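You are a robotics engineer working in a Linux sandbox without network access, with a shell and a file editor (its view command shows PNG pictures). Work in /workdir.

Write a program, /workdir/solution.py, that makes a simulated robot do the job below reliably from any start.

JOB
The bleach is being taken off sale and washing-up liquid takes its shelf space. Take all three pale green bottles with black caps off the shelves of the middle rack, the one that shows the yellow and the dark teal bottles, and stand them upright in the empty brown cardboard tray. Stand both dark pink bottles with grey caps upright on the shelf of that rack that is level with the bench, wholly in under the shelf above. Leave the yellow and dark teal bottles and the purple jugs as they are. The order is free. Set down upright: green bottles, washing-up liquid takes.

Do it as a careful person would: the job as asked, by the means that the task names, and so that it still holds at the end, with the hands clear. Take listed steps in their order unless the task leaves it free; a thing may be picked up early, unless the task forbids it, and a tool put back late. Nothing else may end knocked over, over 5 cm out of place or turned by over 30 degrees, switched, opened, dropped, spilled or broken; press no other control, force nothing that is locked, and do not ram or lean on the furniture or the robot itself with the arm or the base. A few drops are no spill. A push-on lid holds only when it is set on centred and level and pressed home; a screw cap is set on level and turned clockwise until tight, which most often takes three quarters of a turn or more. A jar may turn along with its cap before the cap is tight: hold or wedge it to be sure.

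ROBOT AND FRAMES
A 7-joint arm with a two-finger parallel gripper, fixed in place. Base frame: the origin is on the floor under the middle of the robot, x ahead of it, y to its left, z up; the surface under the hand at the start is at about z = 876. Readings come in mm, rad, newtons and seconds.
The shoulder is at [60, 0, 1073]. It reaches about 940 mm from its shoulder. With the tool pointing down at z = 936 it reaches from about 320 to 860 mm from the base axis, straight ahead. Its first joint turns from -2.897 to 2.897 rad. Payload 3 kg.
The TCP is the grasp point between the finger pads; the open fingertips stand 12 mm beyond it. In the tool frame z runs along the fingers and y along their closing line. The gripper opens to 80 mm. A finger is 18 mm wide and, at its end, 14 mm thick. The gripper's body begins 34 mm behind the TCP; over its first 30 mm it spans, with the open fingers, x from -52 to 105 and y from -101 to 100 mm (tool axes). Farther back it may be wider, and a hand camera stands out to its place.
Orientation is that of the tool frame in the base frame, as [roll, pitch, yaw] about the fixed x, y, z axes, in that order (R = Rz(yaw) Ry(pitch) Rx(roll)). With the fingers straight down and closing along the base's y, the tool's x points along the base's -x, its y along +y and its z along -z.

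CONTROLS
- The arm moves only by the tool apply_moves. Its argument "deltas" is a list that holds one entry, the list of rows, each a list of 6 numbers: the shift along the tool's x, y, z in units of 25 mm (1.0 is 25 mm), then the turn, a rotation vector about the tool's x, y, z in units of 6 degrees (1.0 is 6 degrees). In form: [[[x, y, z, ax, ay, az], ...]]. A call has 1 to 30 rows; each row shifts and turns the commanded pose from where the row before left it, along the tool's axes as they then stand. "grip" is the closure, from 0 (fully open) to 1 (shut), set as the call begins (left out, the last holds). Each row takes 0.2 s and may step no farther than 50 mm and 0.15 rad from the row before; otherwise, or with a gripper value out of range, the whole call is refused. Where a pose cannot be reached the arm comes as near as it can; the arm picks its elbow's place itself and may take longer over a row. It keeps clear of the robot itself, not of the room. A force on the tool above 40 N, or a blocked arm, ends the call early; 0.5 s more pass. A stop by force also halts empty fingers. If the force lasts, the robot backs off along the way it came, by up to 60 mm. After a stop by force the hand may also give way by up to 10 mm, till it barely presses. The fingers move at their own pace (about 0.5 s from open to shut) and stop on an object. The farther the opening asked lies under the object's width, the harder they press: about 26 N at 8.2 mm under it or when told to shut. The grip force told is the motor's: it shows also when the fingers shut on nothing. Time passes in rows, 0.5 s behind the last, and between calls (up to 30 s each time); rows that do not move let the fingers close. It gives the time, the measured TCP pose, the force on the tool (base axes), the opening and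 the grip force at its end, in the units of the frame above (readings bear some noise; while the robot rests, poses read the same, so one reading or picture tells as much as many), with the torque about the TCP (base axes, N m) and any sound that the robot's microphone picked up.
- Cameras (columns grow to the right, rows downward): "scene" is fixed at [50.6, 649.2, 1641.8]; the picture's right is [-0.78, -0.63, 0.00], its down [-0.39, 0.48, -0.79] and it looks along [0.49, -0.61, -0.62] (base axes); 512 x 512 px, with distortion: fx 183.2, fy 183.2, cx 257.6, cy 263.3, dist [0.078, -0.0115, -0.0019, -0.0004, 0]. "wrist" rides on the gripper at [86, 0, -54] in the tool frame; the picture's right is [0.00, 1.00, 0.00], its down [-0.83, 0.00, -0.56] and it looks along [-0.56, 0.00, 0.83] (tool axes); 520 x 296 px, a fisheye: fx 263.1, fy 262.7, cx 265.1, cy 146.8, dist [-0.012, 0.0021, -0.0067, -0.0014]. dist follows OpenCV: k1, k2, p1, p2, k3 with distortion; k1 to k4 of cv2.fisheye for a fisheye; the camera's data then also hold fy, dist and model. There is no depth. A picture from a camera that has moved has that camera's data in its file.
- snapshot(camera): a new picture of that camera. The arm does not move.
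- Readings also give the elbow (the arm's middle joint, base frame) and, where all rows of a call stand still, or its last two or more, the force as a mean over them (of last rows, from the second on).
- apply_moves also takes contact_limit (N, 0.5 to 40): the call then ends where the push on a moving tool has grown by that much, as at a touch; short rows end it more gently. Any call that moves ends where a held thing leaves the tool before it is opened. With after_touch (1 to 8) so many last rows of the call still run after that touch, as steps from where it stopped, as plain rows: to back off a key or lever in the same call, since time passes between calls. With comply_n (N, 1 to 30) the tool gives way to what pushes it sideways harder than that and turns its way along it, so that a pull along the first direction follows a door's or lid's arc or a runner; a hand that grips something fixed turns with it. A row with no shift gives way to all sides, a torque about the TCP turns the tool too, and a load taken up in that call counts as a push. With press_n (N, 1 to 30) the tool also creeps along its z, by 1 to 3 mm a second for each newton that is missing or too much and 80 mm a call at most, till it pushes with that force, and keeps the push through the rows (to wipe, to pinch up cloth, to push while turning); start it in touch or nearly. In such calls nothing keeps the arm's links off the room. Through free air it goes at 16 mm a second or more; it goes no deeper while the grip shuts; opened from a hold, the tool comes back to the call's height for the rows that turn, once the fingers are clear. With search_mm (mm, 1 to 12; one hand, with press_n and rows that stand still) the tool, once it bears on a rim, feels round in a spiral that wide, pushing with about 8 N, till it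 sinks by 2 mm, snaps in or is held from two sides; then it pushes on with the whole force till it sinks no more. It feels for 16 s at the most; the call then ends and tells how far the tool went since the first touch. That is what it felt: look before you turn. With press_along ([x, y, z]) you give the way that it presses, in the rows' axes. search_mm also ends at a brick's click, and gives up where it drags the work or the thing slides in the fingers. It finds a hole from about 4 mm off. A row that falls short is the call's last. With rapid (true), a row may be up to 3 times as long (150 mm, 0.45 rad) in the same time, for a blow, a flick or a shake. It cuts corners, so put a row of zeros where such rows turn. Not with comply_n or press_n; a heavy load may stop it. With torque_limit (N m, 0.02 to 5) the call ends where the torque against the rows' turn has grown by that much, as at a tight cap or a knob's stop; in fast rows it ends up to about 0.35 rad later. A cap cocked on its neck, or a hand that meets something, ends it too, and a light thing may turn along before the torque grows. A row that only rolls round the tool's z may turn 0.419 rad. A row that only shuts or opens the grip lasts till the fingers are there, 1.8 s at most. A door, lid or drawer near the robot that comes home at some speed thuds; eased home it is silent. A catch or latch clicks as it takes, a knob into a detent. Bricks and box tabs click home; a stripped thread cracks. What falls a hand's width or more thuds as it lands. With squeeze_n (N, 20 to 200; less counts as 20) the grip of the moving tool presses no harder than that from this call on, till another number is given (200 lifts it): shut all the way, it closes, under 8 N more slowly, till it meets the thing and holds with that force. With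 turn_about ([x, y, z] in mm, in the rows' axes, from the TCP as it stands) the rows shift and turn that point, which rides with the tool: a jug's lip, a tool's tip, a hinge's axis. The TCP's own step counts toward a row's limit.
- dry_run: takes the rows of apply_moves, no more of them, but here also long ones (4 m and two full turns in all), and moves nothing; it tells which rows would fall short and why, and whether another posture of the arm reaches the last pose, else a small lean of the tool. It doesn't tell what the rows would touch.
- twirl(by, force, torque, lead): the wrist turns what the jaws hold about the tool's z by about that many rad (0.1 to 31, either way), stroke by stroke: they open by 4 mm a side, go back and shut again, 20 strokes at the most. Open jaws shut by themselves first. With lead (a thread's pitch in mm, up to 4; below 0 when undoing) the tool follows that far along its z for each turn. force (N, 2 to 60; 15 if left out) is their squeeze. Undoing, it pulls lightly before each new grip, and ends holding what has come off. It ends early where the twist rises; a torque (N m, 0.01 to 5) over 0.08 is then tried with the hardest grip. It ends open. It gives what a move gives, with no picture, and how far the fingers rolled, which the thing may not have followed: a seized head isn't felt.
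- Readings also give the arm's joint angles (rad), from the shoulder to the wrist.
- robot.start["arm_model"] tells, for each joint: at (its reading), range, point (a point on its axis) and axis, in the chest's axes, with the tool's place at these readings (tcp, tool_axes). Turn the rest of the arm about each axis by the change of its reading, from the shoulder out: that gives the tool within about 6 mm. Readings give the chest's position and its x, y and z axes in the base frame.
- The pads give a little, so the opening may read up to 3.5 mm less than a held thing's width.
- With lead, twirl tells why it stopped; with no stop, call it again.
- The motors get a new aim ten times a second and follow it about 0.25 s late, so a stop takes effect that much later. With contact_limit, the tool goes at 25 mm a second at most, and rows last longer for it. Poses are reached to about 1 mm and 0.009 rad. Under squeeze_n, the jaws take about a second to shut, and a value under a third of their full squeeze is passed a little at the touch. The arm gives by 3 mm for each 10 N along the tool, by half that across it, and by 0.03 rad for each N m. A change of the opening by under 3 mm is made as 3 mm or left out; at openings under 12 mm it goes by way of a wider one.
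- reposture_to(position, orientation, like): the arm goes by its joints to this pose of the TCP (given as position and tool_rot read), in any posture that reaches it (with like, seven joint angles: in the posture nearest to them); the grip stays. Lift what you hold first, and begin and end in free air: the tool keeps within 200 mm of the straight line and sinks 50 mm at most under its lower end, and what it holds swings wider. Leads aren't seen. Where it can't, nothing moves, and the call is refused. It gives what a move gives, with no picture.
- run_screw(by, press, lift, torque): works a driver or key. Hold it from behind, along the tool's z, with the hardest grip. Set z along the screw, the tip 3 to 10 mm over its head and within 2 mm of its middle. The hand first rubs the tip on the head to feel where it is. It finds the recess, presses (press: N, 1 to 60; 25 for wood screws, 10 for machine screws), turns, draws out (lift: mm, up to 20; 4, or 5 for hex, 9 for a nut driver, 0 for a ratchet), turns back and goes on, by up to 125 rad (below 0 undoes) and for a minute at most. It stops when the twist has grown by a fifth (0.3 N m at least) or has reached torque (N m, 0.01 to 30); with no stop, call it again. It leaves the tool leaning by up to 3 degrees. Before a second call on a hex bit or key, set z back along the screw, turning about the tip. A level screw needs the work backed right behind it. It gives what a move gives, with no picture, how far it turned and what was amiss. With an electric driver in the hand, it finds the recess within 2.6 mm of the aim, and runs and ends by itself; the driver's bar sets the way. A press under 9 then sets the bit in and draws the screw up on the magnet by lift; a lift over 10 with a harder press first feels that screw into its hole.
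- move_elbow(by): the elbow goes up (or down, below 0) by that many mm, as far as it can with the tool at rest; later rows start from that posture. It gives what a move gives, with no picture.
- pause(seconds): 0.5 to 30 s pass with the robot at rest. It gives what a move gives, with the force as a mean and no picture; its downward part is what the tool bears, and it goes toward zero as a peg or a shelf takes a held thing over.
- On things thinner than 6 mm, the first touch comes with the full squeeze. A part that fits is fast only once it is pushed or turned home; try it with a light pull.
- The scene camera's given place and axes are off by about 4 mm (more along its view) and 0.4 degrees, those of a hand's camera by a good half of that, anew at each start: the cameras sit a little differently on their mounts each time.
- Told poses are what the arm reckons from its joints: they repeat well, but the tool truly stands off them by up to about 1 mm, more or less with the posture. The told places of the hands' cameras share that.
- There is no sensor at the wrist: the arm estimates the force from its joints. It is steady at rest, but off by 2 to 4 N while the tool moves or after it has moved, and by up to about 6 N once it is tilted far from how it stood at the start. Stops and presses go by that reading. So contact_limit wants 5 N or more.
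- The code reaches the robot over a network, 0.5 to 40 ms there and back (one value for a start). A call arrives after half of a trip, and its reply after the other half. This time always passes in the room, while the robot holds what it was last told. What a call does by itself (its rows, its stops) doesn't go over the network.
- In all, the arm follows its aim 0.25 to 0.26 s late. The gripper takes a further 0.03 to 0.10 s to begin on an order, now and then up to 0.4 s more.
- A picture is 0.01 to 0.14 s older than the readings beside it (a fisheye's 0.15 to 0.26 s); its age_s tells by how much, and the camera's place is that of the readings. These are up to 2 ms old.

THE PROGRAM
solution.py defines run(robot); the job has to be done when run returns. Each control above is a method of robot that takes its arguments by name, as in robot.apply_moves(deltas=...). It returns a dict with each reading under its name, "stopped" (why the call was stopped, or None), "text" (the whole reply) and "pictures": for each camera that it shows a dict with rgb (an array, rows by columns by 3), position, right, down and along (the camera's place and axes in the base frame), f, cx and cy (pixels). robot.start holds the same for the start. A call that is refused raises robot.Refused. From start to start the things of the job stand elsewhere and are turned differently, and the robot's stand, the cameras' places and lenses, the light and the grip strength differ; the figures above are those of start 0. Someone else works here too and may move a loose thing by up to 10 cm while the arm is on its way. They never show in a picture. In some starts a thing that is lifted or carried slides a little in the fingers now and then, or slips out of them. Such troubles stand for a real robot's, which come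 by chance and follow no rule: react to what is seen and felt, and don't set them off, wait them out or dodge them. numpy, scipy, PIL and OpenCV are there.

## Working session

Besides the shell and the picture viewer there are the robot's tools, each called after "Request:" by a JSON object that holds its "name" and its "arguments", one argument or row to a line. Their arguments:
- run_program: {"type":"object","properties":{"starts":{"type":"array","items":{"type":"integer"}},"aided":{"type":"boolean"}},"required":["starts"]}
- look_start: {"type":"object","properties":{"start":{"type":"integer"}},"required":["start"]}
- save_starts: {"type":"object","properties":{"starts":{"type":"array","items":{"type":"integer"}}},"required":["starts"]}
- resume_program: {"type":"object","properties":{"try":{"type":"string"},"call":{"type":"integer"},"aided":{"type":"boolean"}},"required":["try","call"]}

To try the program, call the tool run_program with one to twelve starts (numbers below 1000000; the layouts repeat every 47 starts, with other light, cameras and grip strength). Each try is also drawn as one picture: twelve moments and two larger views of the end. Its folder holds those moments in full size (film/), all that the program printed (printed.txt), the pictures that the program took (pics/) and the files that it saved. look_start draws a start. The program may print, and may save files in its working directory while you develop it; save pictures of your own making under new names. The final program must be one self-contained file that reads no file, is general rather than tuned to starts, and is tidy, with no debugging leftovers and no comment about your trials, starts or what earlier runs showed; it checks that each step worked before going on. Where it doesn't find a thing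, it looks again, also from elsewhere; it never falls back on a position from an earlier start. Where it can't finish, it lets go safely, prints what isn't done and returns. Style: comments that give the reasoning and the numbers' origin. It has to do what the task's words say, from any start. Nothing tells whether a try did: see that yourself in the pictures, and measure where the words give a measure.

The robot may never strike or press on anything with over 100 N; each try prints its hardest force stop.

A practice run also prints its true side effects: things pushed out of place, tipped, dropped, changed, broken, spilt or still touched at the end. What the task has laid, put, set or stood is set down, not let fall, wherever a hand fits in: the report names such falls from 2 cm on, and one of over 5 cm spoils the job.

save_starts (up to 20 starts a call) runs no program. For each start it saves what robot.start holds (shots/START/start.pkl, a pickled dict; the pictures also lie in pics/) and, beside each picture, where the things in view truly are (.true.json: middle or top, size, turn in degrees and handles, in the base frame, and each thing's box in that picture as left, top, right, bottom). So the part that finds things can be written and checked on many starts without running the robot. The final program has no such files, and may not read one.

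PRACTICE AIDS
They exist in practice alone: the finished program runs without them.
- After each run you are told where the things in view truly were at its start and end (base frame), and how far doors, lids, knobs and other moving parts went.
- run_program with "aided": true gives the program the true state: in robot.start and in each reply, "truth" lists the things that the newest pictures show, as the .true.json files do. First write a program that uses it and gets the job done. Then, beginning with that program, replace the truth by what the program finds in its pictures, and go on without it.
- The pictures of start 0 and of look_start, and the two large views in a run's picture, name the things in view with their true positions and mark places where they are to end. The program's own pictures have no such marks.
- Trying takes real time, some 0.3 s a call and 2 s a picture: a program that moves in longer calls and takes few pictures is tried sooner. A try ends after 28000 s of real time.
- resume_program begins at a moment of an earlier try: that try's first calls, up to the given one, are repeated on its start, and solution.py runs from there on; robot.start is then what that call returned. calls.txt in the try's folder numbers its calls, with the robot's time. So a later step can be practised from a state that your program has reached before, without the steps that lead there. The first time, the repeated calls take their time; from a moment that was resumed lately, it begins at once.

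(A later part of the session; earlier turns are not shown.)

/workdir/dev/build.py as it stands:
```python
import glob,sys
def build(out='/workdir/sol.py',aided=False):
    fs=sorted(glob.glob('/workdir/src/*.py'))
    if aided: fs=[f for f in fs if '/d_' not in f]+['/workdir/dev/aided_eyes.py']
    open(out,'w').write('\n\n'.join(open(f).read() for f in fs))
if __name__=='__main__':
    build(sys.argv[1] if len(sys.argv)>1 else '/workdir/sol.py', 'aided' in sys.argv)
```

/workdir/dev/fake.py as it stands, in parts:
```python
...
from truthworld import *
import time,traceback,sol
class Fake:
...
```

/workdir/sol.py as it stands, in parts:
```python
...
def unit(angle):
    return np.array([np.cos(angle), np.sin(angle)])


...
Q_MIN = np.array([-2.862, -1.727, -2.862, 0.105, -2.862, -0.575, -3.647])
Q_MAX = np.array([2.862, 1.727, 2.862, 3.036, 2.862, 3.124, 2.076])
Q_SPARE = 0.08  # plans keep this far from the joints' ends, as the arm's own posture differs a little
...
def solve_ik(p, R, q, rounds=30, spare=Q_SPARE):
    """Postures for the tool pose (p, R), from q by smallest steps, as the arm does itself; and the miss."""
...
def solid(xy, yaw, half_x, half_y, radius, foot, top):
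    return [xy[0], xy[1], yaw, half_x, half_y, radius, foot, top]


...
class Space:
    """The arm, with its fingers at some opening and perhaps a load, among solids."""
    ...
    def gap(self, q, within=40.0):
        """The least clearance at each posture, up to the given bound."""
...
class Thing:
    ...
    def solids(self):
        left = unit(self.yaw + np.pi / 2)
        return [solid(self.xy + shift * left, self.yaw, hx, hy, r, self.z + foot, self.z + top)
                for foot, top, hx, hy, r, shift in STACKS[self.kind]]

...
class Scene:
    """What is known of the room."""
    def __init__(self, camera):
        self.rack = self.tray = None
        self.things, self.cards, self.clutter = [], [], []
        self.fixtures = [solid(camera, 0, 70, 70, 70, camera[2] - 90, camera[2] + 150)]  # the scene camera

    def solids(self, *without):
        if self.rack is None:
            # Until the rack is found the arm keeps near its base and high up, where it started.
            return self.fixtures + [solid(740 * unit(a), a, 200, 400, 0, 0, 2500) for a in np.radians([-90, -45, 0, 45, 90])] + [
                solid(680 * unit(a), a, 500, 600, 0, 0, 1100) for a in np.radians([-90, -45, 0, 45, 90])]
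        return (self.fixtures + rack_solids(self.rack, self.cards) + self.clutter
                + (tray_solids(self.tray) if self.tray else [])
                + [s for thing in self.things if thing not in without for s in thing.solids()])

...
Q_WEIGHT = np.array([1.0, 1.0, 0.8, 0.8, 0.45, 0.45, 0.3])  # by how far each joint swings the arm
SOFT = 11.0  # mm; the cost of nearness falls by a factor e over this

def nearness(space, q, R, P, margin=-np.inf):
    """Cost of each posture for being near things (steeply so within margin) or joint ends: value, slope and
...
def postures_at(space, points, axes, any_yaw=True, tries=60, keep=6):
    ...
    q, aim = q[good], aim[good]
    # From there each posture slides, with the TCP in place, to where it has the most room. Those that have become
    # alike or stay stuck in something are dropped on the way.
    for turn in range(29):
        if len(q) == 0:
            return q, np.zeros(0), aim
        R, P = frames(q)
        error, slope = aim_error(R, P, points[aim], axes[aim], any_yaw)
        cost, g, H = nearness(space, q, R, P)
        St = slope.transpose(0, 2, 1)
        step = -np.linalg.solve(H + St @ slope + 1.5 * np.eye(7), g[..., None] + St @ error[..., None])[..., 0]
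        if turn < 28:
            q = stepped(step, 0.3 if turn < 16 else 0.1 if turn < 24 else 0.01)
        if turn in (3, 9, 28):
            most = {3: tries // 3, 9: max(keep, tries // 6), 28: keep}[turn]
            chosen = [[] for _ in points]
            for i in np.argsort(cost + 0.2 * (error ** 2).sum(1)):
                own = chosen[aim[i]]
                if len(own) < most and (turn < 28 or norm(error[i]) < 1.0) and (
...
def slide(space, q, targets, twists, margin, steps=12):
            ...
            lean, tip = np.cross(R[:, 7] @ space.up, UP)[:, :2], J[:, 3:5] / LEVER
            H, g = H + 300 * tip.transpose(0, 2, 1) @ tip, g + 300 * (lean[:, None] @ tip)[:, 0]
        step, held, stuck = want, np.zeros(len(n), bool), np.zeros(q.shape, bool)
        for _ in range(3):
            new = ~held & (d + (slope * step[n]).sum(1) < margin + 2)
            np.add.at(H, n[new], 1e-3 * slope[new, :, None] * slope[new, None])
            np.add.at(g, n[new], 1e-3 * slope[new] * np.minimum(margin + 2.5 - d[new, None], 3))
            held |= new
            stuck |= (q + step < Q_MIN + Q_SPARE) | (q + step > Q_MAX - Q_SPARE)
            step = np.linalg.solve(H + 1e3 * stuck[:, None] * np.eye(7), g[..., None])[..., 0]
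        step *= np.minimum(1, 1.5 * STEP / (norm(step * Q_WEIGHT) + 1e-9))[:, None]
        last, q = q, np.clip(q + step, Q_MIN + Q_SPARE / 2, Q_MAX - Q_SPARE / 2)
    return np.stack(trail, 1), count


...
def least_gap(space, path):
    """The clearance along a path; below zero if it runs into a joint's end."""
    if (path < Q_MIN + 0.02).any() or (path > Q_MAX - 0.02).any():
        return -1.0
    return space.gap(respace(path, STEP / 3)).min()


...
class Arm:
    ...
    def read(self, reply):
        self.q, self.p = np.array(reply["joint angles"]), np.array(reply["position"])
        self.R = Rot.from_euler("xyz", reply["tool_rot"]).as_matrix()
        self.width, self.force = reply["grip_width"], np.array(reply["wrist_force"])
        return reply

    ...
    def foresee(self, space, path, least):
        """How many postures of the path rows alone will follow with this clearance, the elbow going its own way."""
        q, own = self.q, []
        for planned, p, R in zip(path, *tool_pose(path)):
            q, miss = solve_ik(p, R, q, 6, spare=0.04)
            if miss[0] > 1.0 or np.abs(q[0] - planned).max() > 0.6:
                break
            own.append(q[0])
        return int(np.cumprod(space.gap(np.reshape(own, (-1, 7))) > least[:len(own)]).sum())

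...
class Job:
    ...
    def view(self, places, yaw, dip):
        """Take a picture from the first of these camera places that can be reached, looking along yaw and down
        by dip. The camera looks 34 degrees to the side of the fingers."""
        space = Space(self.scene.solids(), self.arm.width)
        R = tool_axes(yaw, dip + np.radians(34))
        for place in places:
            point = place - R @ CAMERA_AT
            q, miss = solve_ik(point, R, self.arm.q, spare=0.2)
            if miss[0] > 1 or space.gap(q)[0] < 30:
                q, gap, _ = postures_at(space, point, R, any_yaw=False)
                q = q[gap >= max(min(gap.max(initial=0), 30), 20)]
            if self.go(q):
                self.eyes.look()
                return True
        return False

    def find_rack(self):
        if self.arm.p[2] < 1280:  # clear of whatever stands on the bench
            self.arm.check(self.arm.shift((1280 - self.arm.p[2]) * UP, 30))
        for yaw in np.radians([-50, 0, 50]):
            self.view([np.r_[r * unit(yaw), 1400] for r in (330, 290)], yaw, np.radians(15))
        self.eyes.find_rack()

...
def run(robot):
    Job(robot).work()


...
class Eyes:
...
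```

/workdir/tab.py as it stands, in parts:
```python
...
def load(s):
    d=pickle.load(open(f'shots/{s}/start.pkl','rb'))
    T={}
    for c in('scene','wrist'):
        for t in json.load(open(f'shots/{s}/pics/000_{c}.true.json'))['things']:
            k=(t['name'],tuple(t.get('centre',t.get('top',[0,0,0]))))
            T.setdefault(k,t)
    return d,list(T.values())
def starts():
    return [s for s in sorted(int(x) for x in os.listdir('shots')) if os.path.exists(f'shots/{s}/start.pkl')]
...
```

```bash
ps aux | grep fake | head; cat /tmp/bash_jobs.1000/954e2ec35800/stdout; cat /tmp/bash_jobs.1000/954e2ec35800/stderr; which py-spy
```

```text
agent     2450  0.0  0.0   4320  2652 ?        S    02:40   0:00 grep fakewhich: no py-spy in (/usr/local/sbin:/usr/local/bin:/usr/sbin:/usr/bin:/sbin:/bin)
```

```bash
kill -- -$(cat /tmp/bash_jobs.1000/954e2ec35800/pid); cd /workdir && export OMP_NUM_THREADS=1 && sed -i 's/^import time,traceback,sol/import time,traceback,sol,faulthandler,signal; faulthandler.register(signal.SIGTERM,chain=True)/' dev/fake.py && (timeout 100 python3 -u dev/fake.py 26 > /tmp/a.txt 2>&1 & timeout 100 python3 -u dev/fake.py 31 3 > /tmp/b.txt 2>&1; wait); cut -c1-150 /tmp/a.txt /tmp/b.txt
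```

```text
== start 26
Current thread 0x00007f0a42753780 (most recent call first):
  File "/workdir/sol.py", line 179 in near
  File "/workdir/sol.py", line 205 in contacts
  File "/workdir/sol.py", line 442 in slide
  File "/workdir/sol.py", line 495 in search
  File "/workdir/sol.py", line 566 in find_path
  File "/workdir/sol.py", line 713 in go
  File "/workdir/sol.py", line 729 in view
  File "/workdir/sol.py", line 752 in survey_shelves
  File "/workdir/sol.py", line 936 in work
  File "/workdir/sol.py", line 959 in run
  File "/workdir/dev/fake.py", line 54 in <module>
== start 31
plan green [239.  48.] 876.0 up [-0.98  0.   -0.17] gaps 35.0 39.0 to [-170.   43.] worth 9.0 len 125 74 1
plan green [ 143. -434.] 876.0 up [-0.98  0.   -0.17] gaps 23.0 30.0 to [-158.  137.] worth 9.0 len 206 111 3
plan green [ 42. -64.] 1250.0 up [-0.8  0.  -0.6] gaps 27.0 37.0 to [-254.  148.] worth 0.0 len 213 69 1
plan pink [-166.  333.] 876.0 up [-0.87  0.   -0.48] gaps 40.0 22.0 to [85. 50.] worth 9.0 len 231 37 1
plan pink [-217. -258.] 876.0 up [-1.    0.   -0.07] gaps 40.0 28.0 to [  85. -300.] worth 0.0 len 110 46 1
pending []
== done 31 sim 241 s calls 83 swings 24 worst 6.0 cpu 22
== start 3
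plan green [157. -37.] 876.0 up [-0.98  0.   -0.17] gaps 37.0 40.0 to [-249.   96.] worth 9.0 len 151 78 1
plan green [  78. -335.] 876.0 up [-0.96  0.   -0.28] gaps 24.0 40.0 to [-117.   68.] worth 9.0 len 239 50 1
plan green [113. -69.] 1250.0 up [-0.93  0.   -0.37] gaps 25.0 40.0 to [-141.  -65.] worth 0.0 len 92 70 1
plan pink [-354. -551.] 876.0 up [-1.    0.   -0.07] gaps 40.0 29.0 to [  85. -300.] worth 9.0 len 83 41 3
plan pink [-288.  289.] 876.0 up [-0.87  0.   -0.48] gaps 40.0 19.0 to [85. 50.] worth 0.0 len 171 52 1
pending []
== done 3 sim 251 s calls 79 swings 37 worst 6.0 cpu 20
```

```bash
cd /workdir && export OMP_NUM_THREADS=1 && python3 - <<'E'
s=open('src/c_plan.py').read()
s=s.replace("stuck |= (q + step < Q_MIN + Q_SPARE) | (q + step > Q_MAX - Q_SPARE)","stuck |= np.where(step < 0, q + step < Q_MIN + Q_SPARE, q + step > Q_MAX - Q_SPARE)")
open('src/c_plan.py','w').write(s)
E
python3 dev/build.py sol.py aided; cp sol.py solution.py; cat > /tmp/dbg.py <<'E'
import sys; sys.path[:0]=['/workdir/dev','/workdir']
from fake import *
np.set_printoptions(precision=2,suppress=True,linewidth=150)
old=sol.find_path
def fp(space,a,b,*x,**k):
    t=time.time(); r=old(space,a,b,*x,**k)
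    print('fp',r is not None and len(r),len(np.atleast_2d(b)),'%.1f'%(time.time()-t),np.atleast_2d(a)[0],space.gap(a).max(),flush=True); return r
sol.find_path=fp
sol.Eyes.note=lambda *a:None; sol.pickle=type('P',(),{'dump':staticmethod(lambda *a:None)})
import os
f=Fake(int(sys.argv[1])); os.chdir('/tmp'); run(f)
E
timeout 60 python3 /tmp/dbg.py 26 2>&1 | head -40
```

```text
fp 79 1 0.2 [ 0.69 -0.32  0.1   1.15  0.04  2.32  0.82] 0.879828049941807
fp 51 1 0.1 [ 0.03 -1.   -0.47  2.1  -0.74  1.31  0.45] 20.74536907664151
fp False 0 0.0 [ 0.09 -0.86 -0.04  2.19 -0.07  1.1   0.06] 18.006607740204913
fp False 0 0.0 [ 0.09 -0.86 -0.04  2.19 -0.07  1.1   0.06] 18.006607740204913
fp 132 2 0.4 [ 0.09 -0.86 -0.04  2.19 -0.07  1.1   0.06] 40.0
fp 30 1 0.1 [-0.17  0.86  2.54  1.94 -0.49  1.91  0.57] 28.606322010277893
fp 32 1 0.1 [-0.73  1.12  2.5   1.89 -0.72  2.14  0.87] 40.0
fp 40 1 0.1 [-1.36  1.36  2.6   1.84 -0.89  2.42  1.13] 40.0
fp False 1 0.2 [-1.05  1.73  2.16  2.11 -1.5   1.53  0.15] 40.0
fp False 1 0.2 [-1.05  1.73  2.16  2.11 -1.5   1.53  0.15] 40.0
fp False 1 0.2 [-1.05  1.73  2.16  2.11 -1.5   1.53  0.15] 40.0
fp False 1 0.2 [-1.05  1.73  2.16  2.11 -1.5   1.53  0.15] 40.0
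fp False 1 0.3 [-1.05  1.73  2.16  2.11 -1.5   1.53  0.15] 40.0
fp False 1 0.3 [-1.05  1.73  2.16  2.11 -1.5   1.53  0.15] 40.0
fp False 1 0.3 [-1.05  1.73  2.16  2.11 -1.5   1.53  0.15] 40.0
fp False 1 0.2 [-1.05  1.73  2.16  2.11 -1.5   1.53  0.15] 40.0
fp False 1 0.8 [-1.05  1.73  2.16  2.11 -1.5   1.53  0.15] 40.0
fp False 1 0.5 [-1.05  1.73  2.16  2.11 -1.5   1.53  0.15] 40.0
fp False 1 0.4 [-1.05  1.73  2.16  2.11 -1.5   1.53  0.15] 40.0
fp False 1 0.4 [-1.05  1.73  2.16  2.11 -1.5   1.53  0.15] 40.0
fp False 1 1.0 [-1.05  1.73  2.16  2.11 -1.5   1.53  0.15] 40.0
fp False 1 0.5 [-1.05  1.73  2.16  2.11 -1.5   1.53  0.15] 40.0
fp False 1 0.5 [-1.05  1.73  2.16  2.11 -1.5   1.53  0.15] 40.0
fp False 1 0.4 [-1.05  1.73  2.16  2.11 -1.5   1.53  0.15] 40.0
fp False 1 0.3 [-1.05  1.73  2.16  2.11 -1.5   1.53  0.15] 40.0
fp False 1 0.3 [-1.05  1.73  2.16  2.11 -1.5   1.53  0.15] 40.0
fp False 1 0.3 [-1.05  1.73  2.16  2.11 -1.5   1.53  0.15] 40.0
fp False 6 1.1 [-1.05  1.73  2.16  2.11 -1.5   1.53  0.15] 40.0
fp False 1 0.2 [-1.05  1.73  2.16  2.11 -1.5   1.53  0.15] 40.0
fp False 1 0.2 [-1.05  1.73  2.16  2.11 -1.5   1.53  0.15] 40.0
fp False 1 0.2 [-1.05  1.73  2.16  2.11 -1.5   1.53  0.15] 40.0
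fp False 6 0.9 [-1.05  1.73  2.16  2.11 -1.5   1.53  0.15] 40.0
fp 49 36 0.7 [ 1.31  1.23 -1.48  1.79  2.61  1.77 -1.77] 9.01189121839684
fp False 1 0.7 [-1.05  1.73  2.16  2.11 -1.5   1.53  0.15] 40.0
fp 55 36 0.3 [ 1.92  0.39 -0.96  2.14  0.61 -0.11 -0.15] 9.001161759247339
fp False 1 1.5 [-1.05  1.73  2.16  2.11 -1.5   1.53  0.15] 40.0
fp 82 36 0.4 [ 1.24  1.47 -2.44  1.17  2.47  1.23 -0.4 ] 9.000772445393295
fp False 1 3.0 [-1.05  1.73  2.16  2.11 -1.5   1.53  0.15] 40.0
fp 242 1 2.3 [-0.11  1.37  1.49  2.26 -0.32 -0.27 -1.11] 9.000196279914576
fp 208 1 3.3 [-0.11  1.37  1.49  2.26 -0.32 -0.27 -1.11] 9.000196279914576
```

```bash
cd /workdir && export OMP_NUM_THREADS=1 && python3 - <<'E'
s=open('src/c_plan.py').read()
s=s.replace("""    if (path < Q_MIN + 0.02).any() or (path > Q_MAX - 0.02).any():
        return -1.0
""","""    ends = path[[0, -1]]
    if (path < np.minimum(Q_MIN + 0.03, ends.min(0) - 0.01)).any() or (
            path > np.maximum(Q_MAX - 0.03, ends.max(0) + 0.01)).any():
        return -99.0
""")
s=s.replace("""        cost, g, H = nearness(space, q, R, P)
        St =""","""        cost, g, H = nearness(space, q, R, P)
        cost, g = cost + (PLAIN * q * q).sum(1), g + PLAIN * q
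        St =""")
s=s.replace("SOFT = 11.0","PLAIN = np.array([0, 0, 0.03, 0, 0.01, 0, 0])  # a slight liking for an untwisted upper arm and forearm\nSOFT = 11.0")
open('src/c_plan.py','w').write(s)
s=open('src/e_hand.py').read()
s=s.replace("""            q, miss = solve_ik(p, R, q, 6, spare=0.04)
            if miss[0] > 1.0 or np.abs(q[0] - planned).max() > 0.6:
""","""            q, miss = solve_ik(p, R, q, 6, spare=0.0)
            spare = [np.minimum(each - Q_MIN, Q_MAX - each) for each in (q[0], planned)]
            if miss[0] > 1.0 or np.abs(q[0] - planned).max() > 0.6 or (spare[0] < np.minimum(spare[1] - 0.04, 0.1)).any():
""")
open('src/e_hand.py','w').write(s)
s=open('src/f_job.py').read()
s=s.replace("self.view([np.r_[r * unit(yaw), 1400] for r in (330, 290)], yaw, np.radians(15))","self.view([np.r_[r * unit(yaw), z] for z in (1340, 1280) for r in (340, 300)], yaw, np.radians(15))")
s=s.replace("""                q = q[gap >= max(min(gap.max(initial=0), 30), 20)]
""","""                q = q[gap >= max(min(gap.max(initial=0), 30), 20)][:2]
""")
s=s.replace("if miss[0] > 1 or space.gap(q)[0] < 30:","if miss[0] > 1 or space.gap(q)[0] < 30 or abs(q[0, 2]) > 1.2:")
open('src/f_job.py','w').write(s)
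E
python3 dev/build.py sol.py aided; cp sol.py solution.py; python3 - <<'E'
import sys; sys.path[:0]=['/workdir/dev','/workdir']
from truthworld import *
for s in tab.starts():
    d,T=tab.load(s); q=np.array(d['joint angles']); c=np.array(d['pictures']['scene']['position']); sc=Scene(c)
    print(s,c.round(),np.round(d['position']),Space(sc.solids(),80).gap(q).round(),Space(sc.fixtures,80).gap(q).round(),end=' | ' if s%2 else '\n')
E
timeout 100 python3 /tmp/dbg.py 26 2>&1 | head -16
```

```text
0 [  51.  649. 1642.] [ 271. -198. 1461.] [7.] [40.]
1 [ 400. -499. 1642.] [ 205.  265. 1485.] [1.] [40.] | 2 [ 400. -499. 1482.] [ 345.  183. 1461.] [3.] [40.]
3 [ 400. -499. 1642.] [ 124.  312. 1485.] [-15.] [40.] | 4 [ 400.  649. 1482.] [ 200. -337. 1462.] [-10.] [40.]
5 [ 220. -498. 1641.] [ 302.  226. 1462.] [1.] [40.] | 6 [ 221.  649. 1482.] [ 301.  148. 1462.] [16.] [40.]
7 [  50.  649. 1642.] [ 332.  -51. 1461.] [22.] [40.] | 8 [  50.  649. 1642.] [ 400.  -78. 1461.] [19.] [40.]
9 [  51. -649. 1642.] [ 350.  213. 1462.] [3.] [40.] | 10 [  51.  649. 1482.] [ 396.   91. 1462.] [13.] [40.]
11 [  51.  649. 1642.] [ 271.  198. 1462.] [7.] [40.] | 12 [  51.  649. 1482.] [ 381.  -30. 1462.] [22.] [40.]
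13 [ 400. -499. 1642.] [ 217.  256. 1461.] [1.] [40.] | 14 [ 400. -499. 1482.] [ 320.  194. 1462.] [7.] [40.]
15 [ 220. -499. 1482.] [  75.  327. 1462.] [-11.] [17.] | 16 [  51.  499. 1482.] [ 334.   33. 1462.] [22.] [40.]
17 [ 220.  649. 1642.] [ 388. -131. 1462.] [10.] [40.] | 18 [ 400. -649. 1642.] [  88.  324. 1461.] [-12.] [28.]
19 [ 400. -649. 1642.] [  28.  335. 1461.] [-17.] [0.] | 20 [ 400. -499. 1482.] [  37.  334. 1461.] [-16.] [1.]
21 [  51.  650. 1482.] [ 316.  113. 1482.] [9.] [40.] | 23 [  51.  650. 1642.] [ 392. -142. 1462.] [9.] [40.] | 24 [ 220.  649. 1641.] [ 336.   -2. 1494.] [21.] [40.]
25 [  51.  500. 1642.] [ 208.  264. 1461.] [1.] [40.] | 26 [ 221. -649. 1642.] [ 251.  223. 1512.] [1.] [40.]
27 [  51.  500. 1481.] [ 424.  201. 1149.] [4.] [40.] | 28 [ 220. -499. 1481.] [ 290.  273. 1219.] [1.] [40.]
29 [  51.  499. 1482.] [ 319.  106. 1494.] [17.] [40.] | 30 [ 220.  649. 1642.] [ 330.  -59. 1462.] [17.] [40.]
31 [ 400.  499. 1642.] [ 327. -184. 1462.] [8.] [40.] | 32 [  51.  500. 1482.] [ 358. -136. 1461.] [13.] [40.]
33 [ 400. -499. 1641.] [  38.  420. 1126.] [-9.] [30.] | 34 [ 220.  499. 1482.] [ 407.   84. 1462.] [15.] [40.]
35 [  51.  650. 1482.] [ 316. -115. 1500.] [21.] [40.] | 36 [ 400.  499. 1642.] [ 203. -268. 1461.] [1.] [40.]
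fp 85 1 0.3 [ 0.69 -0.32  0.1   1.15  0.04  2.32  0.82] 0.879828049941807
fp 56 1 0.1 [ 0.02 -1.07 -0.53  2.27 -0.81  1.21  0.5 ] 21.367730109658055
fp False 0 0.0 [ 0.09 -0.9  -0.05  2.37 -0.08  0.96  0.06] 18.016985462455068
fp False 0 0.0 [ 0.09 -0.9  -0.05  2.37 -0.08  0.96  0.06] 18.016985462455068
fp False 0 0.0 [ 0.09 -0.9  -0.05  2.37 -0.08  0.96  0.06] 18.016985462455068
fp False 0 0.0 [ 0.09 -0.9  -0.05  2.37 -0.08  0.96  0.06] 18.016985462455068
fp 136 2 0.4 [ 0.09 -0.9  -0.05  2.37 -0.08  0.96  0.06] 39.68741861235091
fp 123 2 0.3 [-0.12  0.89  2.53  1.93 -0.51  1.93  0.6 ] 32.38382357370679
fp 24 1 0.1 [ 0.36 -0.62  0.26  1.97  0.15  1.75 -0.18] 40.0
fp 46 1 0.1 [-0.05 -0.59 -0.11  1.98 -0.06  1.74  0.07] 40.0
fp 28 1 0.1 [ 0.42 -0.22 -0.21  2.2   0.53  0.71 -1.02] 40.0
fp 28 1 0.1 [ 0.49 -0.5   0.25  2.51  0.37  0.52 -0.36] 40.0
fp 70 2 0.2 [ 0.36 -0.47  0.86  2.33  0.16  0.55  0.34] 40.0
fp 41 1 0.1 [ 0.88  0.4   0.97  1.58 -0.97  1.12  1.35] 40.0
fp 77 1 0.2 [ 1.2   0.46  0.94  0.7  -1.09  1.67  0.86] 40.0
fp 28 1 0.1 [ 0.39 -0.46  0.45  1.69  0.18  1.1   0.02] 40.0
```

```bash
cd /workdir && export OMP_NUM_THREADS=1 && python3 - <<'E'
s=open('src/b_world.py').read()
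old=s[s.index("            return self.fixtures + [solid(740"):s.index("        return (self.fixtures + rack_solids")]
s=s.replace(old,"""            return self.fixtures + [solid((inner + 300) * unit(a), a, 300, 600, 0, 0, top)
                                    for a in np.radians([-90, -45, 0, 45, 90]) for inner, top in ((545, 2500), (270, 1100))]
""")
s=s.replace("solid(camera, 0, 70, 70, 70, camera[2] - 90, camera[2] + 150)","solid(camera, 0, 50, 50, 50, camera[2] - 50, camera[2] + 50)")
open('src/b_world.py','w').write(s)
E
python3 dev/build.py sol.py aided; cp sol.py solution.py; timeout 100 python3 /tmp/dbg.py 26 2>&1 | head -14
```

```text
fp 73 1 0.3 [ 0.69 -0.32  0.1   1.15  0.04  2.32  0.82] 40.0
fp 27 1 0.1 [ 0.36 -1.26 -0.57  2.24 -1.07  1.47  0.66] 40.0
fp 28 1 0.1 [ 0.89 -1.07 -0.43  2.32 -0.77  1.22  0.58] 40.0
fp 161 1 0.4 [ 1.43 -0.86 -0.24  2.31 -0.47  1.01  0.45] 40.0
fp 139 2 0.4 [ 0.48  1.25  2.54  1.86 -0.81  2.28  1.  ] 40.0
fp 24 1 0.1 [ 0.49 -0.6   0.18  1.97  0.11  1.75 -0.12] 40.0
fp 47 1 0.1 [ 0.08 -0.61 -0.19  1.97 -0.11  1.75  0.13] 40.0
fp 28 1 0.1 [ 0.58 -0.23 -0.35  2.21  0.48  0.7  -0.98] 40.0
fp 29 1 0.1 [ 0.6  -0.5   0.14  2.52  0.26  0.5  -0.29] 40.0
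fp 71 2 0.2 [ 0.47 -0.41  0.75  2.33  0.03  0.54  0.43] 40.0
fp 40 1 0.1 [ 0.98  0.35  0.83  1.59 -0.89  1.08  1.32] 40.0
fp 74 1 0.2 [ 1.25  0.43  0.82  0.7  -1.01  1.64  0.85] 40.0
fp 28 1 0.1 [ 0.5  -0.44  0.38  1.69  0.12  1.09  0.07] 40.0
fp 97 36 0.5 [-0.64  1.08  1.38  1.77  0.66  0.36 -1.85] 9.013863486732816
```

Request:
{"name": "run_program", "arguments": {
  "starts": [3,7,9],
  "aided": true
}}

```text
start 3: the program ran to its end; ended at 351 s after 204 calls; force stops 0; side effects: none; picture: runs/010_start3/film.png
truly, at the start (base frame, mm): bleach bottle middle [754.0, 301.0, 976.0], turned 97.0 degrees; tray top [322.0, 402.0, 880.0], turned 169.0 degrees; bleach bottle middle [599.0, 568.0, 976.0], turned -103.0 degrees; bleach bottle middle [591.0, 514.0, 1350.0], turned -26.0 degrees; washing-up liquid bottle middle [601.0, -157.0, 982.0], turned 71.0 degrees; centre rack third shelf top [597.0, 618.0, 876.0], turned -45.0 degrees; washing-up liquid bottle middle [54.0, 484.0, 982.0], turned -122.0 degrees; price card middle [308.0, 635.0, 1583.0], turned -45.0 degrees; bathroom cleaner cap middle [434.0, 599.0, 1475.0], turned -43.0 degrees; washing-up liquid cap middle [54.0, 484.0, 1084.0], turned -122.0 degrees; toilet cleaner cap middle [316.0, 705.0, 1444.0], turned -48.0 degrees; bathroom cleaner bottle middle [434.0, 599.0, 1363.0], turned -43.0 degrees
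truly, at the end (base frame, mm): bleach bottle middle [317.0, 352.0, 980.0], turned 118.0 degrees; bleach bottle middle [239.0, 467.0, 980.0], turned 9.0 degrees; bleach bottle middle [409.0, 336.0, 980.0], turned 19.0 degrees; washing-up liquid bottle middle [486.0, 578.0, 982.0], turned 69.0 degrees; centre rack third shelf top [597.0, 618.0, 876.0], turned -45.0 degrees; washing-up liquid bottle middle [734.0, 329.0, 983.0], turned 91.0 degrees
truly, parts that move: spray bottle trigger turns from 0 (shut) to 20 (open) degrees: -0 at the start, -0 to -0 on the way, -0 at the end
8.] worth 9.0 len 149 124 3
   lifted t 123.3 p [ 599.1  567.9 1083.3] w 29.2 F [3.6, -2.9, -9.8] ([-1.0, -1.0, -97.0], 1, 885.0)
   over t 138.1 p [ 236.3  466.6 1086.5] w 29.2 F [0.2, -0.3, -4.4] ([1.0, 0.0, -98.0], 1, 888.0)
   down t 141.2 p [ 236.7  466.8 1078. ] w 29.2 F [0.2, -1.6, -5.2] ([0.0, 0.0, -97.0], 1, 880.0)
   open t 143.5 p [ 236.7  466.8 1078. ] w 62.4 F [0.3, -1.5, 0.2] ([2.0, 0.0, -98.0], 0, 880.0)
plan green [  78. -335.] 876.0 up [-0.96  0.   -0.28] gaps 24.0 40.0 to [-195.   15.] worth 9.0 len 170 74 1
   lifted t 174.2 p [ 753.8  301.4 1083.3] w 29.6 F [0.8, 0.8, -8.6] ([0.0, -0.0, -97.0], 0, 885.0)
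   over t 180.9 p [ 313.4  354.1 1085.2] w 29.6 F [0.1, 0.5, -6.2] ([2.0, -1.0, -97.0], 1, 886.0)
   down t 183.9 p [ 313.6  354.2 1078.5] w 29.6 F [0.7, 0.6, -5.3] ([1.0, -1.0, -98.0], 1, 879.0)
   open t 186.2 p [ 313.6  354.2 1078.5] w 61.6 F [0.1, -0.4, -1.2] ([3.0, -2.0, -98.0], 0, 880.0)
plan green [113. -69.] 1250.0 up [-0.93  0.   -0.37] gaps 25.0 26.0 to [-141.  -65.] worth 0.0 len 87 84 1
MOVED check green [314. 354.] [317. 352.]
   lifted t 202.2 p [ 591.5  513.9 1456.5] w 29.2 F [1.5, 0.5, -9.9] ([-0.0, 0.0, -98.0], 0, 1258.0)
   over t 211.2 p [ 407.9  337.6 1086.9] w 29.2 F [0.0, 0.6, -5.2] ([-1.0, -1.0, -98.0], 1, 889.0)
   down t 214.1 p [ 408.3  337.9 1078.2] w 29.2 F [0.7, -0.1, -6.2] ([-0.0, -1.0, -97.0], 1, 880.0)
   open t 216.4 p [ 408.2  337.9 1078.2] w 62.4 F [0.1, -0.3, -1.5] ([1.0, -2.0, -98.0], 0, 880.0)
plan pink [-354. -551.] 876.0 up [-0.87  0.   -0.48] gaps 40.0 18.0 to [85. 50.] worth 9.0 len 124 85 1
   lifted t 235.3 p [ 600.9 -157.1 1091.8] w 31.2 F [0.5, 0.6, -4.6] ([0.0, 1.0, -101.0], 0, 885.0)
   over t 248.0 p [ 486.7  579.  1092.8] w 31.2 F [0.2, 0.9, -2.4] ([0.0, 0.0, -101.0], 0, 886.0)
   down t 251.2 p [ 487.2  578.3 1083. ] w 31.2 F [0.7, -0.8, -2.5] ([-0.0, -0.0, -100.0], 0, 876.0)
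   open t 253.4 p [ 487.3  578.7 1083. ] w 62.0 F [0.6, -0.5, -1.2] ([-1.0, -1.0, -101.0], 0, 876.0)
plan pink [-288.  289.] 876.0 up [-1.    0.   -0.07] gaps 40.0 27.0 to [  85. -300.] worth 0.0 len 126 97 2
   lifted t 281.6 p [  54.2  483.7 1092.5] w 30.8 F [1.9, -5.1, -1.8] ([-0.0, 0.0, -102.0], 0, 885.0)
   over t 299.3 p [ 733.7  330.7 1091.8] w 30.8 F [-0.1, -1.2, -2.6] ([0.0, -1.0, -101.0], 0, 885.0)
   down t 302.4 p [ 734.   330.1 1083.3] w 30.8 F [0.4, -0.2, 0.1] ([0.0, -1.0, -100.0], 0, 876.0)
   open t 304.6 p [ 734.1  330.1 1083.3] w 61.6 F [0.2, -0.1, 0.0] ([-0.0, -1.0, -100.0], 0, 876.0)
pending []

start 7: the program ran to its end; ended at 258 s after 173 calls; force stops 0; side effects: none; picture: runs/010_start7/film.png
truly, at the start (base frame, mm): bleach bottle middle [897.0, -286.0, 976.0], turned -91.0 degrees; tray top [553.0, 17.0, 880.0], turned 2.0 degrees; bleach bottle middle [800.0, 24.0, 976.0], turned -172.0 degrees; bleach bottle middle [760.0, -98.0, 1350.0], turned -28.0 degrees; washing-up liquid bottle middle [379.0, -296.0, 982.0], turned -88.0 degrees; centre rack third shelf top [909.0, 64.0, 876.0], turned -90.0 degrees; washing-up liquid bottle middle [507.0, 192.0, 982.0], turned -13.0 degrees; bleach cap middle [760.0, -98.0, 1446.0], turned -28.0 degrees; washing-up liquid cap middle [379.0, -296.0, 1084.0], turned -88.0 degrees
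truly, at the end (base frame, mm): bleach bottle middle [552.0, 64.0, 980.0], turned -32.0 degrees; bleach bottle middle [554.0, -31.0, 980.0], turned -116.0 degrees; bleach bottle middle [458.0, -34.0, 980.0], turned 43.0 degrees; washing-up liquid bottle middle [804.0, -241.0, 983.0], turned -136.0 degrees; centre rack third shelf top [909.0, 64.0, 876.0], turned -90.0 degrees; washing-up liquid bottle middle [803.0, 62.0, 982.0], turned -43.0 degrees; bleach cap middle [458.0, -34.0, 1076.0], turned 43.0 degrees
truly, parts that move: spray bottle trigger turns from 0 (shut) to 20 (open) degrees: -0 at the start, -0 to -0 on the way, -0 at the end
.0 to [-167.   -0.] worth 9.0 len 95 101 2
   lifted t 86.5 p [ 897.5 -285.7 1082.4] w 29.4 F [0.6, 0.9, -7.0] ([-0.0, -0.0, -95.0], 0, 886.0)
   over t 97.1 p [ 552.3   63.6 1087.3] w 29.4 F [2.2, 4.2, -4.0] ([-0.0, 0.0, -98.0], 0, 889.0)
   down t 100.2 p [ 551.8   63.9 1078.6] w 29.4 F [2.4, 2.5, -5.7] ([0.0, 0.0, -98.0], 0, 880.0)
   open t 102.4 p [ 551.8   63.8 1078.6] w 62.4 F [2.0, 2.3, -0.4] ([0.0, 0.0, -99.0], 0, 880.0)
plan green [ 82. -40.] 876.0 up [-0.93  0.   -0.37] gaps 20.0 30.0 to [-163.  -94.] worth 9.0 len 152 80 3
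   lifted t 130.0 p [ 800.5   23.4 1083.3] w 29.4 F [-1.2, 0.4, -7.4] ([-0.0, 1.0, -98.0], 0, 885.0)
   over t 138.9 p [ 555.   -30.4 1087.3] w 29.4 F [2.1, 1.6, -5.2] ([0.0, -1.0, -98.0], 0, 888.0)
   down t 141.9 p [ 555.2  -30.1 1078.8] w 29.4 F [1.3, 2.3, -4.2] ([-0.0, -1.0, -98.0], 0, 880.0)
   open t 144.1 p [ 555.2  -30.1 1078.8] w 62.4 F [1.9, 2.6, -0.1] ([-1.0, -1.0, -99.0], 0, 880.0)
plan green [  42. -162.] 1250.0 up [-0.8  0.  -0.6] gaps 27.0 31.0 to [-260.  -97.] worth 0.0 len 122 73 1
   lifted t 165.8 p [ 760.6  -98.4 1456.8] w 29.4 F [-0.9, 0.0, -7.0] ([-1.0, -1.0, -99.0], 0, 1257.0)
   over t 174.8 p [ 457.   -33.1 1087.2] w 29.4 F [2.5, 2.2, -3.6] ([0.0, -1.0, -98.0], 0, 888.0)
   down t 177.8 p [ 457.   -33.4 1079.2] w 29.4 F [2.3, 1.9, -3.0] ([0.0, -1.0, -98.0], 0, 880.0)
   open t 180.0 p [ 457.   -33.4 1079.2] w 61.4 F [2.0, 1.8, 1.4] ([1.0, -1.0, -99.0], 0, 880.0)
plan pink [-211.  128.] 876.0 up [-0.87  0.   -0.48] gaps 40.0 23.0 to [85.  0.] worth 9.0 len 60 73 1
   lifted t 195.1 p [ 506.5  192.3 1091.4] w 31.0 F [1.6, 2.5, -1.4] ([0.0, -0.0, -100.0], 0, 884.0)
   over t 202.4 p [ 802.3   63.5 1093. ] w 31.0 F [0.0, 0.6, -1.6] ([1.0, -0.0, -100.0], 0, 886.0)
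   down t 205.8 p [ 803.1   63.5 1083.1] w 31.0 F [-0.5, 1.7, -1.9] ([-0.0, -0.0, -100.0], 0, 876.0)
   open t 208.0 p [ 803.1   63.6 1083.1] w 62.1 F [0.5, -0.1, -1.9] ([-0.0, -2.0, -101.0], 0, 876.0)
plan pink [-339. -360.] 876.0 up [-1.    0.   -0.07] gaps 40.0 28.0 to [  85. -300.] worth 0.0 len 96 44 1
   lifted t 227.8 p [ 379.1 -296.7 1091.4] w 30.7 F [4.2, 2.3, 1.9] ([-0.0, 1.0, -99.0], 0, 885.0)
   over t 234.7 p [ 802.8 -237.6 1091.9] w 30.7 F [2.0, 3.7, -0.2] ([1.0, 1.0, -100.0], 0, 886.0)
   down t 238.1 p [ 802.9 -237.5 1082.2] w 30.7 F [1.2, 2.8, -0.1] ([1.0, 0.0, -99.0], 0, 876.0)
   open t 240.3 p [ 802.9 -237.5 1082.2] w 61.8 F [1.1, 2.8, -0.2] ([2.0, -4.0, -99.0], 1, 876.0)
MOVED look pink [ 803. -238.] [ 804. -241.]
pending []

start 9: the program ran to its end; ended at 264 s after 171 calls; force stops 0; side effects: none; picture: runs/010_start9/film.png
truly, at the start (base frame, mm): bleach bottle middle [797.0, -305.0, 976.0], turned -31.0 degrees; tray top [526.0, -13.0, 880.0], turned 170.0 degrees; bleach bottle middle [752.0, 91.0, 976.0], turned 100.0 degrees; bleach bottle middle [825.0, 26.0, 1350.0], turned -68.0 degrees; washing-up liquid bottle middle [415.0, -622.0, 982.0], turned 50.0 degrees; centre rack third shelf top [858.0, 15.0, 876.0], turned -90.0 degrees; washing-up liquid bottle middle [581.0, 453.0, 982.0], turned 145.0 degrees; price card middle [666.0, 231.0, 1583.0], turned -90.0 degrees; toilet cleaner cap middle [722.0, 275.0, 1444.0], turned -93.0 degrees; bathroom cleaner cap middle [731.0, 116.0, 1475.0], turned -88.0 degrees; toilet cleaner bottle middle [721.0, 254.0, 1343.0], turned -93.0 degrees; bathroom cleaner bottle middle [731.0, 116.0, 1363.0], turned -88.0 degrees; toilet cleaner cap middle [731.0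, 405.0, 1444.0], turned -94.0 degrees; lavender washing powder box middle [703.0, 271.0, 1713.0], turned -89.0 degrees; toilet cleaner bottle middle [730.0, 384.0, 1343.0], turned -94.0 degrees; price card middle [666.0, 389.0, 1214.0], turned -90.0 degrees
truly, at the end (base frame, mm): bleach bottle middle [538.0, 33.0, 980.0], turned 8.0 degrees; bleach bottle middle [519.0, -60.0, 980.0], turned 141.0 degrees; bleach bottle middle [421.0, -43.0, 980.0], turned -62.0 degrees; washing-up liquid bottle middle [755.0, -284.0, 982.0], turned 50.0 degrees; centre rack third shelf top [858.0, 15.0, 876.0], turned -90.0 degrees; washing-up liquid bottle middle [751.0, -9.0, 982.0], turned 105.0 degrees; bleach cap middle [421.0, -43.0, 1076.0], turned -62.0 degrees; bleach cap middle [519.0, -60.0, 1076.0], turned 141.0 degrees
truly, parts that move: spray bottle trigger turns from 0 (shut) to 20 (open) degrees: -0 at the start, -0 to -0 on the way, -0 at the end
-133.   18.] worth 9.0 len 117 57 1
   lifted t 76.3 p [ 797.4 -305.9 1083.4] w 29.1 F [1.5, 0.8, -6.9] ([-0.0, 1.0, -97.0], 1, 885.0)
   over t 83.7 p [ 534.2   33.7 1085. ] w 29.1 F [-0.3, 1.9, -5.6] ([1.0, 0.0, -98.0], 1, 886.0)
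   down t 86.4 p [ 534.9   33.8 1078.7] w 29.1 F [0.7, -0.1, -6.5] ([1.0, 0.0, -98.0], 1, 880.0)
   open t 88.6 p [ 534.1   34.2 1078.7] w 62.1 F [0.6, 1.3, -1.2] ([4.0, -1.0, -99.0], 0, 880.0)
plan green [85. 76.] 876.0 up [-0.87  0.   -0.48] gaps 26.0 37.0 to [-149.  -74.] worth 9.0 len 106 82 1
MOVED check green [535.  34.] [538.  33.]
   lifted t 105.5 p [ 752.    90.6 1082.4] w 29.2 F [1.1, -2.9, -6.7] ([0.0, -1.0, -96.0], 0, 885.0)
   over t 115.2 p [ 518.1  -59.3 1087.1] w 29.2 F [0.6, -1.3, -2.7] ([-0.0, -1.0, -97.0], 0, 889.0)
   down t 118.4 p [ 518.4  -59.2 1077.4] w 29.2 F [2.2, -1.8, -3.0] ([1.0, -1.0, -96.0], 0, 880.0)
   open t 120.6 p [ 518.4  -59.2 1077.4] w 62.2 F [-0.9, -1.3, -0.4] ([1.0, -1.0, -97.0], 0, 880.0)
plan green [158.  11.] 1250.0 up [-0.98  0.   -0.17] gaps 30.0 29.0 to [-245.  -57.] worth 0.0 len 193 90 2
   lifted t 151.2 p [ 825.2   26.5 1457.1] w 29.1 F [0.4, -0.5, -4.0] ([-0.0, 0.0, -98.0], 0, 1259.0)
   over t 162.2 p [ 422.3  -42.1 1088. ] w 29.1 F [0.9, -1.2, -4.4] ([-0.0, -1.0, -98.0], 1, 889.0)
   down t 165.3 p [ 422.4  -42.3 1078.3] w 29.1 F [0.3, 0.8, -3.1] ([-1.0, -1.0, -97.0], 1, 880.0)
   open t 167.6 p [ 422.4  -42.3 1078.2] w 62.1 F [0.0, -0.8, 0.8] ([-1.0, -1.0, -98.0], 0, 880.0)
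plan pink [-252. -637.] 876.0 up [-1.    0.   -0.07] gaps 40.0 28.0 to [  85. -300.] worth 9.0 len 121 54 3
   lifted t 189.7 p [ 415.  -622.  1091.9] w 30.4 F [-1.0, 0.8, -0.5] ([0.0, 0.0, -100.0], 0, 885.0)
   over t 198.9 p [ 751.8 -286.  1092.1] w 30.4 F [0.5, -0.9, 0.4] ([1.0, 0.0, -100.0], 1, 885.0)
   down t 202.2 p [ 752.3 -285.4 1083.3] w 30.4 F [0.4, -0.8, 0.3] ([2.0, 0.0, -100.0], 1, 876.0)
   open t 204.4 p [ 752.3 -285.4 1083.3] w 62.6 F [0.5, -0.8, -0.5] ([3.0, 1.0, -100.0], 0, 876.0)
plan pink [-86. 438.] 876.0 up [-0.93  0.   -0.37] gaps 40.0 24.0 to [ 85. -25.] worth 0.0 len 206 60 2
   lifted t 232.6 p [ 581.3  452.9 1091.7] w 30.9 F [0.7, -0.7, 0.7] ([-1.0, -1.0, -101.0], 1, 884.0)
   over t 241.9 p [ 752.2  -10.7 1092.1] w 30.9 F [-1.1, -2.0, -0.7] ([-0.0, 2.0, -100.0], 1, 885.0)
   down t 245.1 p [ 752.   -10.7 1083. ] w 30.9 F [0.1, 1.6, 2.3] ([-1.0, 1.0, -100.0], 1, 876.0)
   open t 247.4 p [ 752.   -10.7 1082.9] w 62.1 F [0.6, -1.3, 1.5] ([-1.0, 2.0, -100.0], 0, 876.0)
pending []
```

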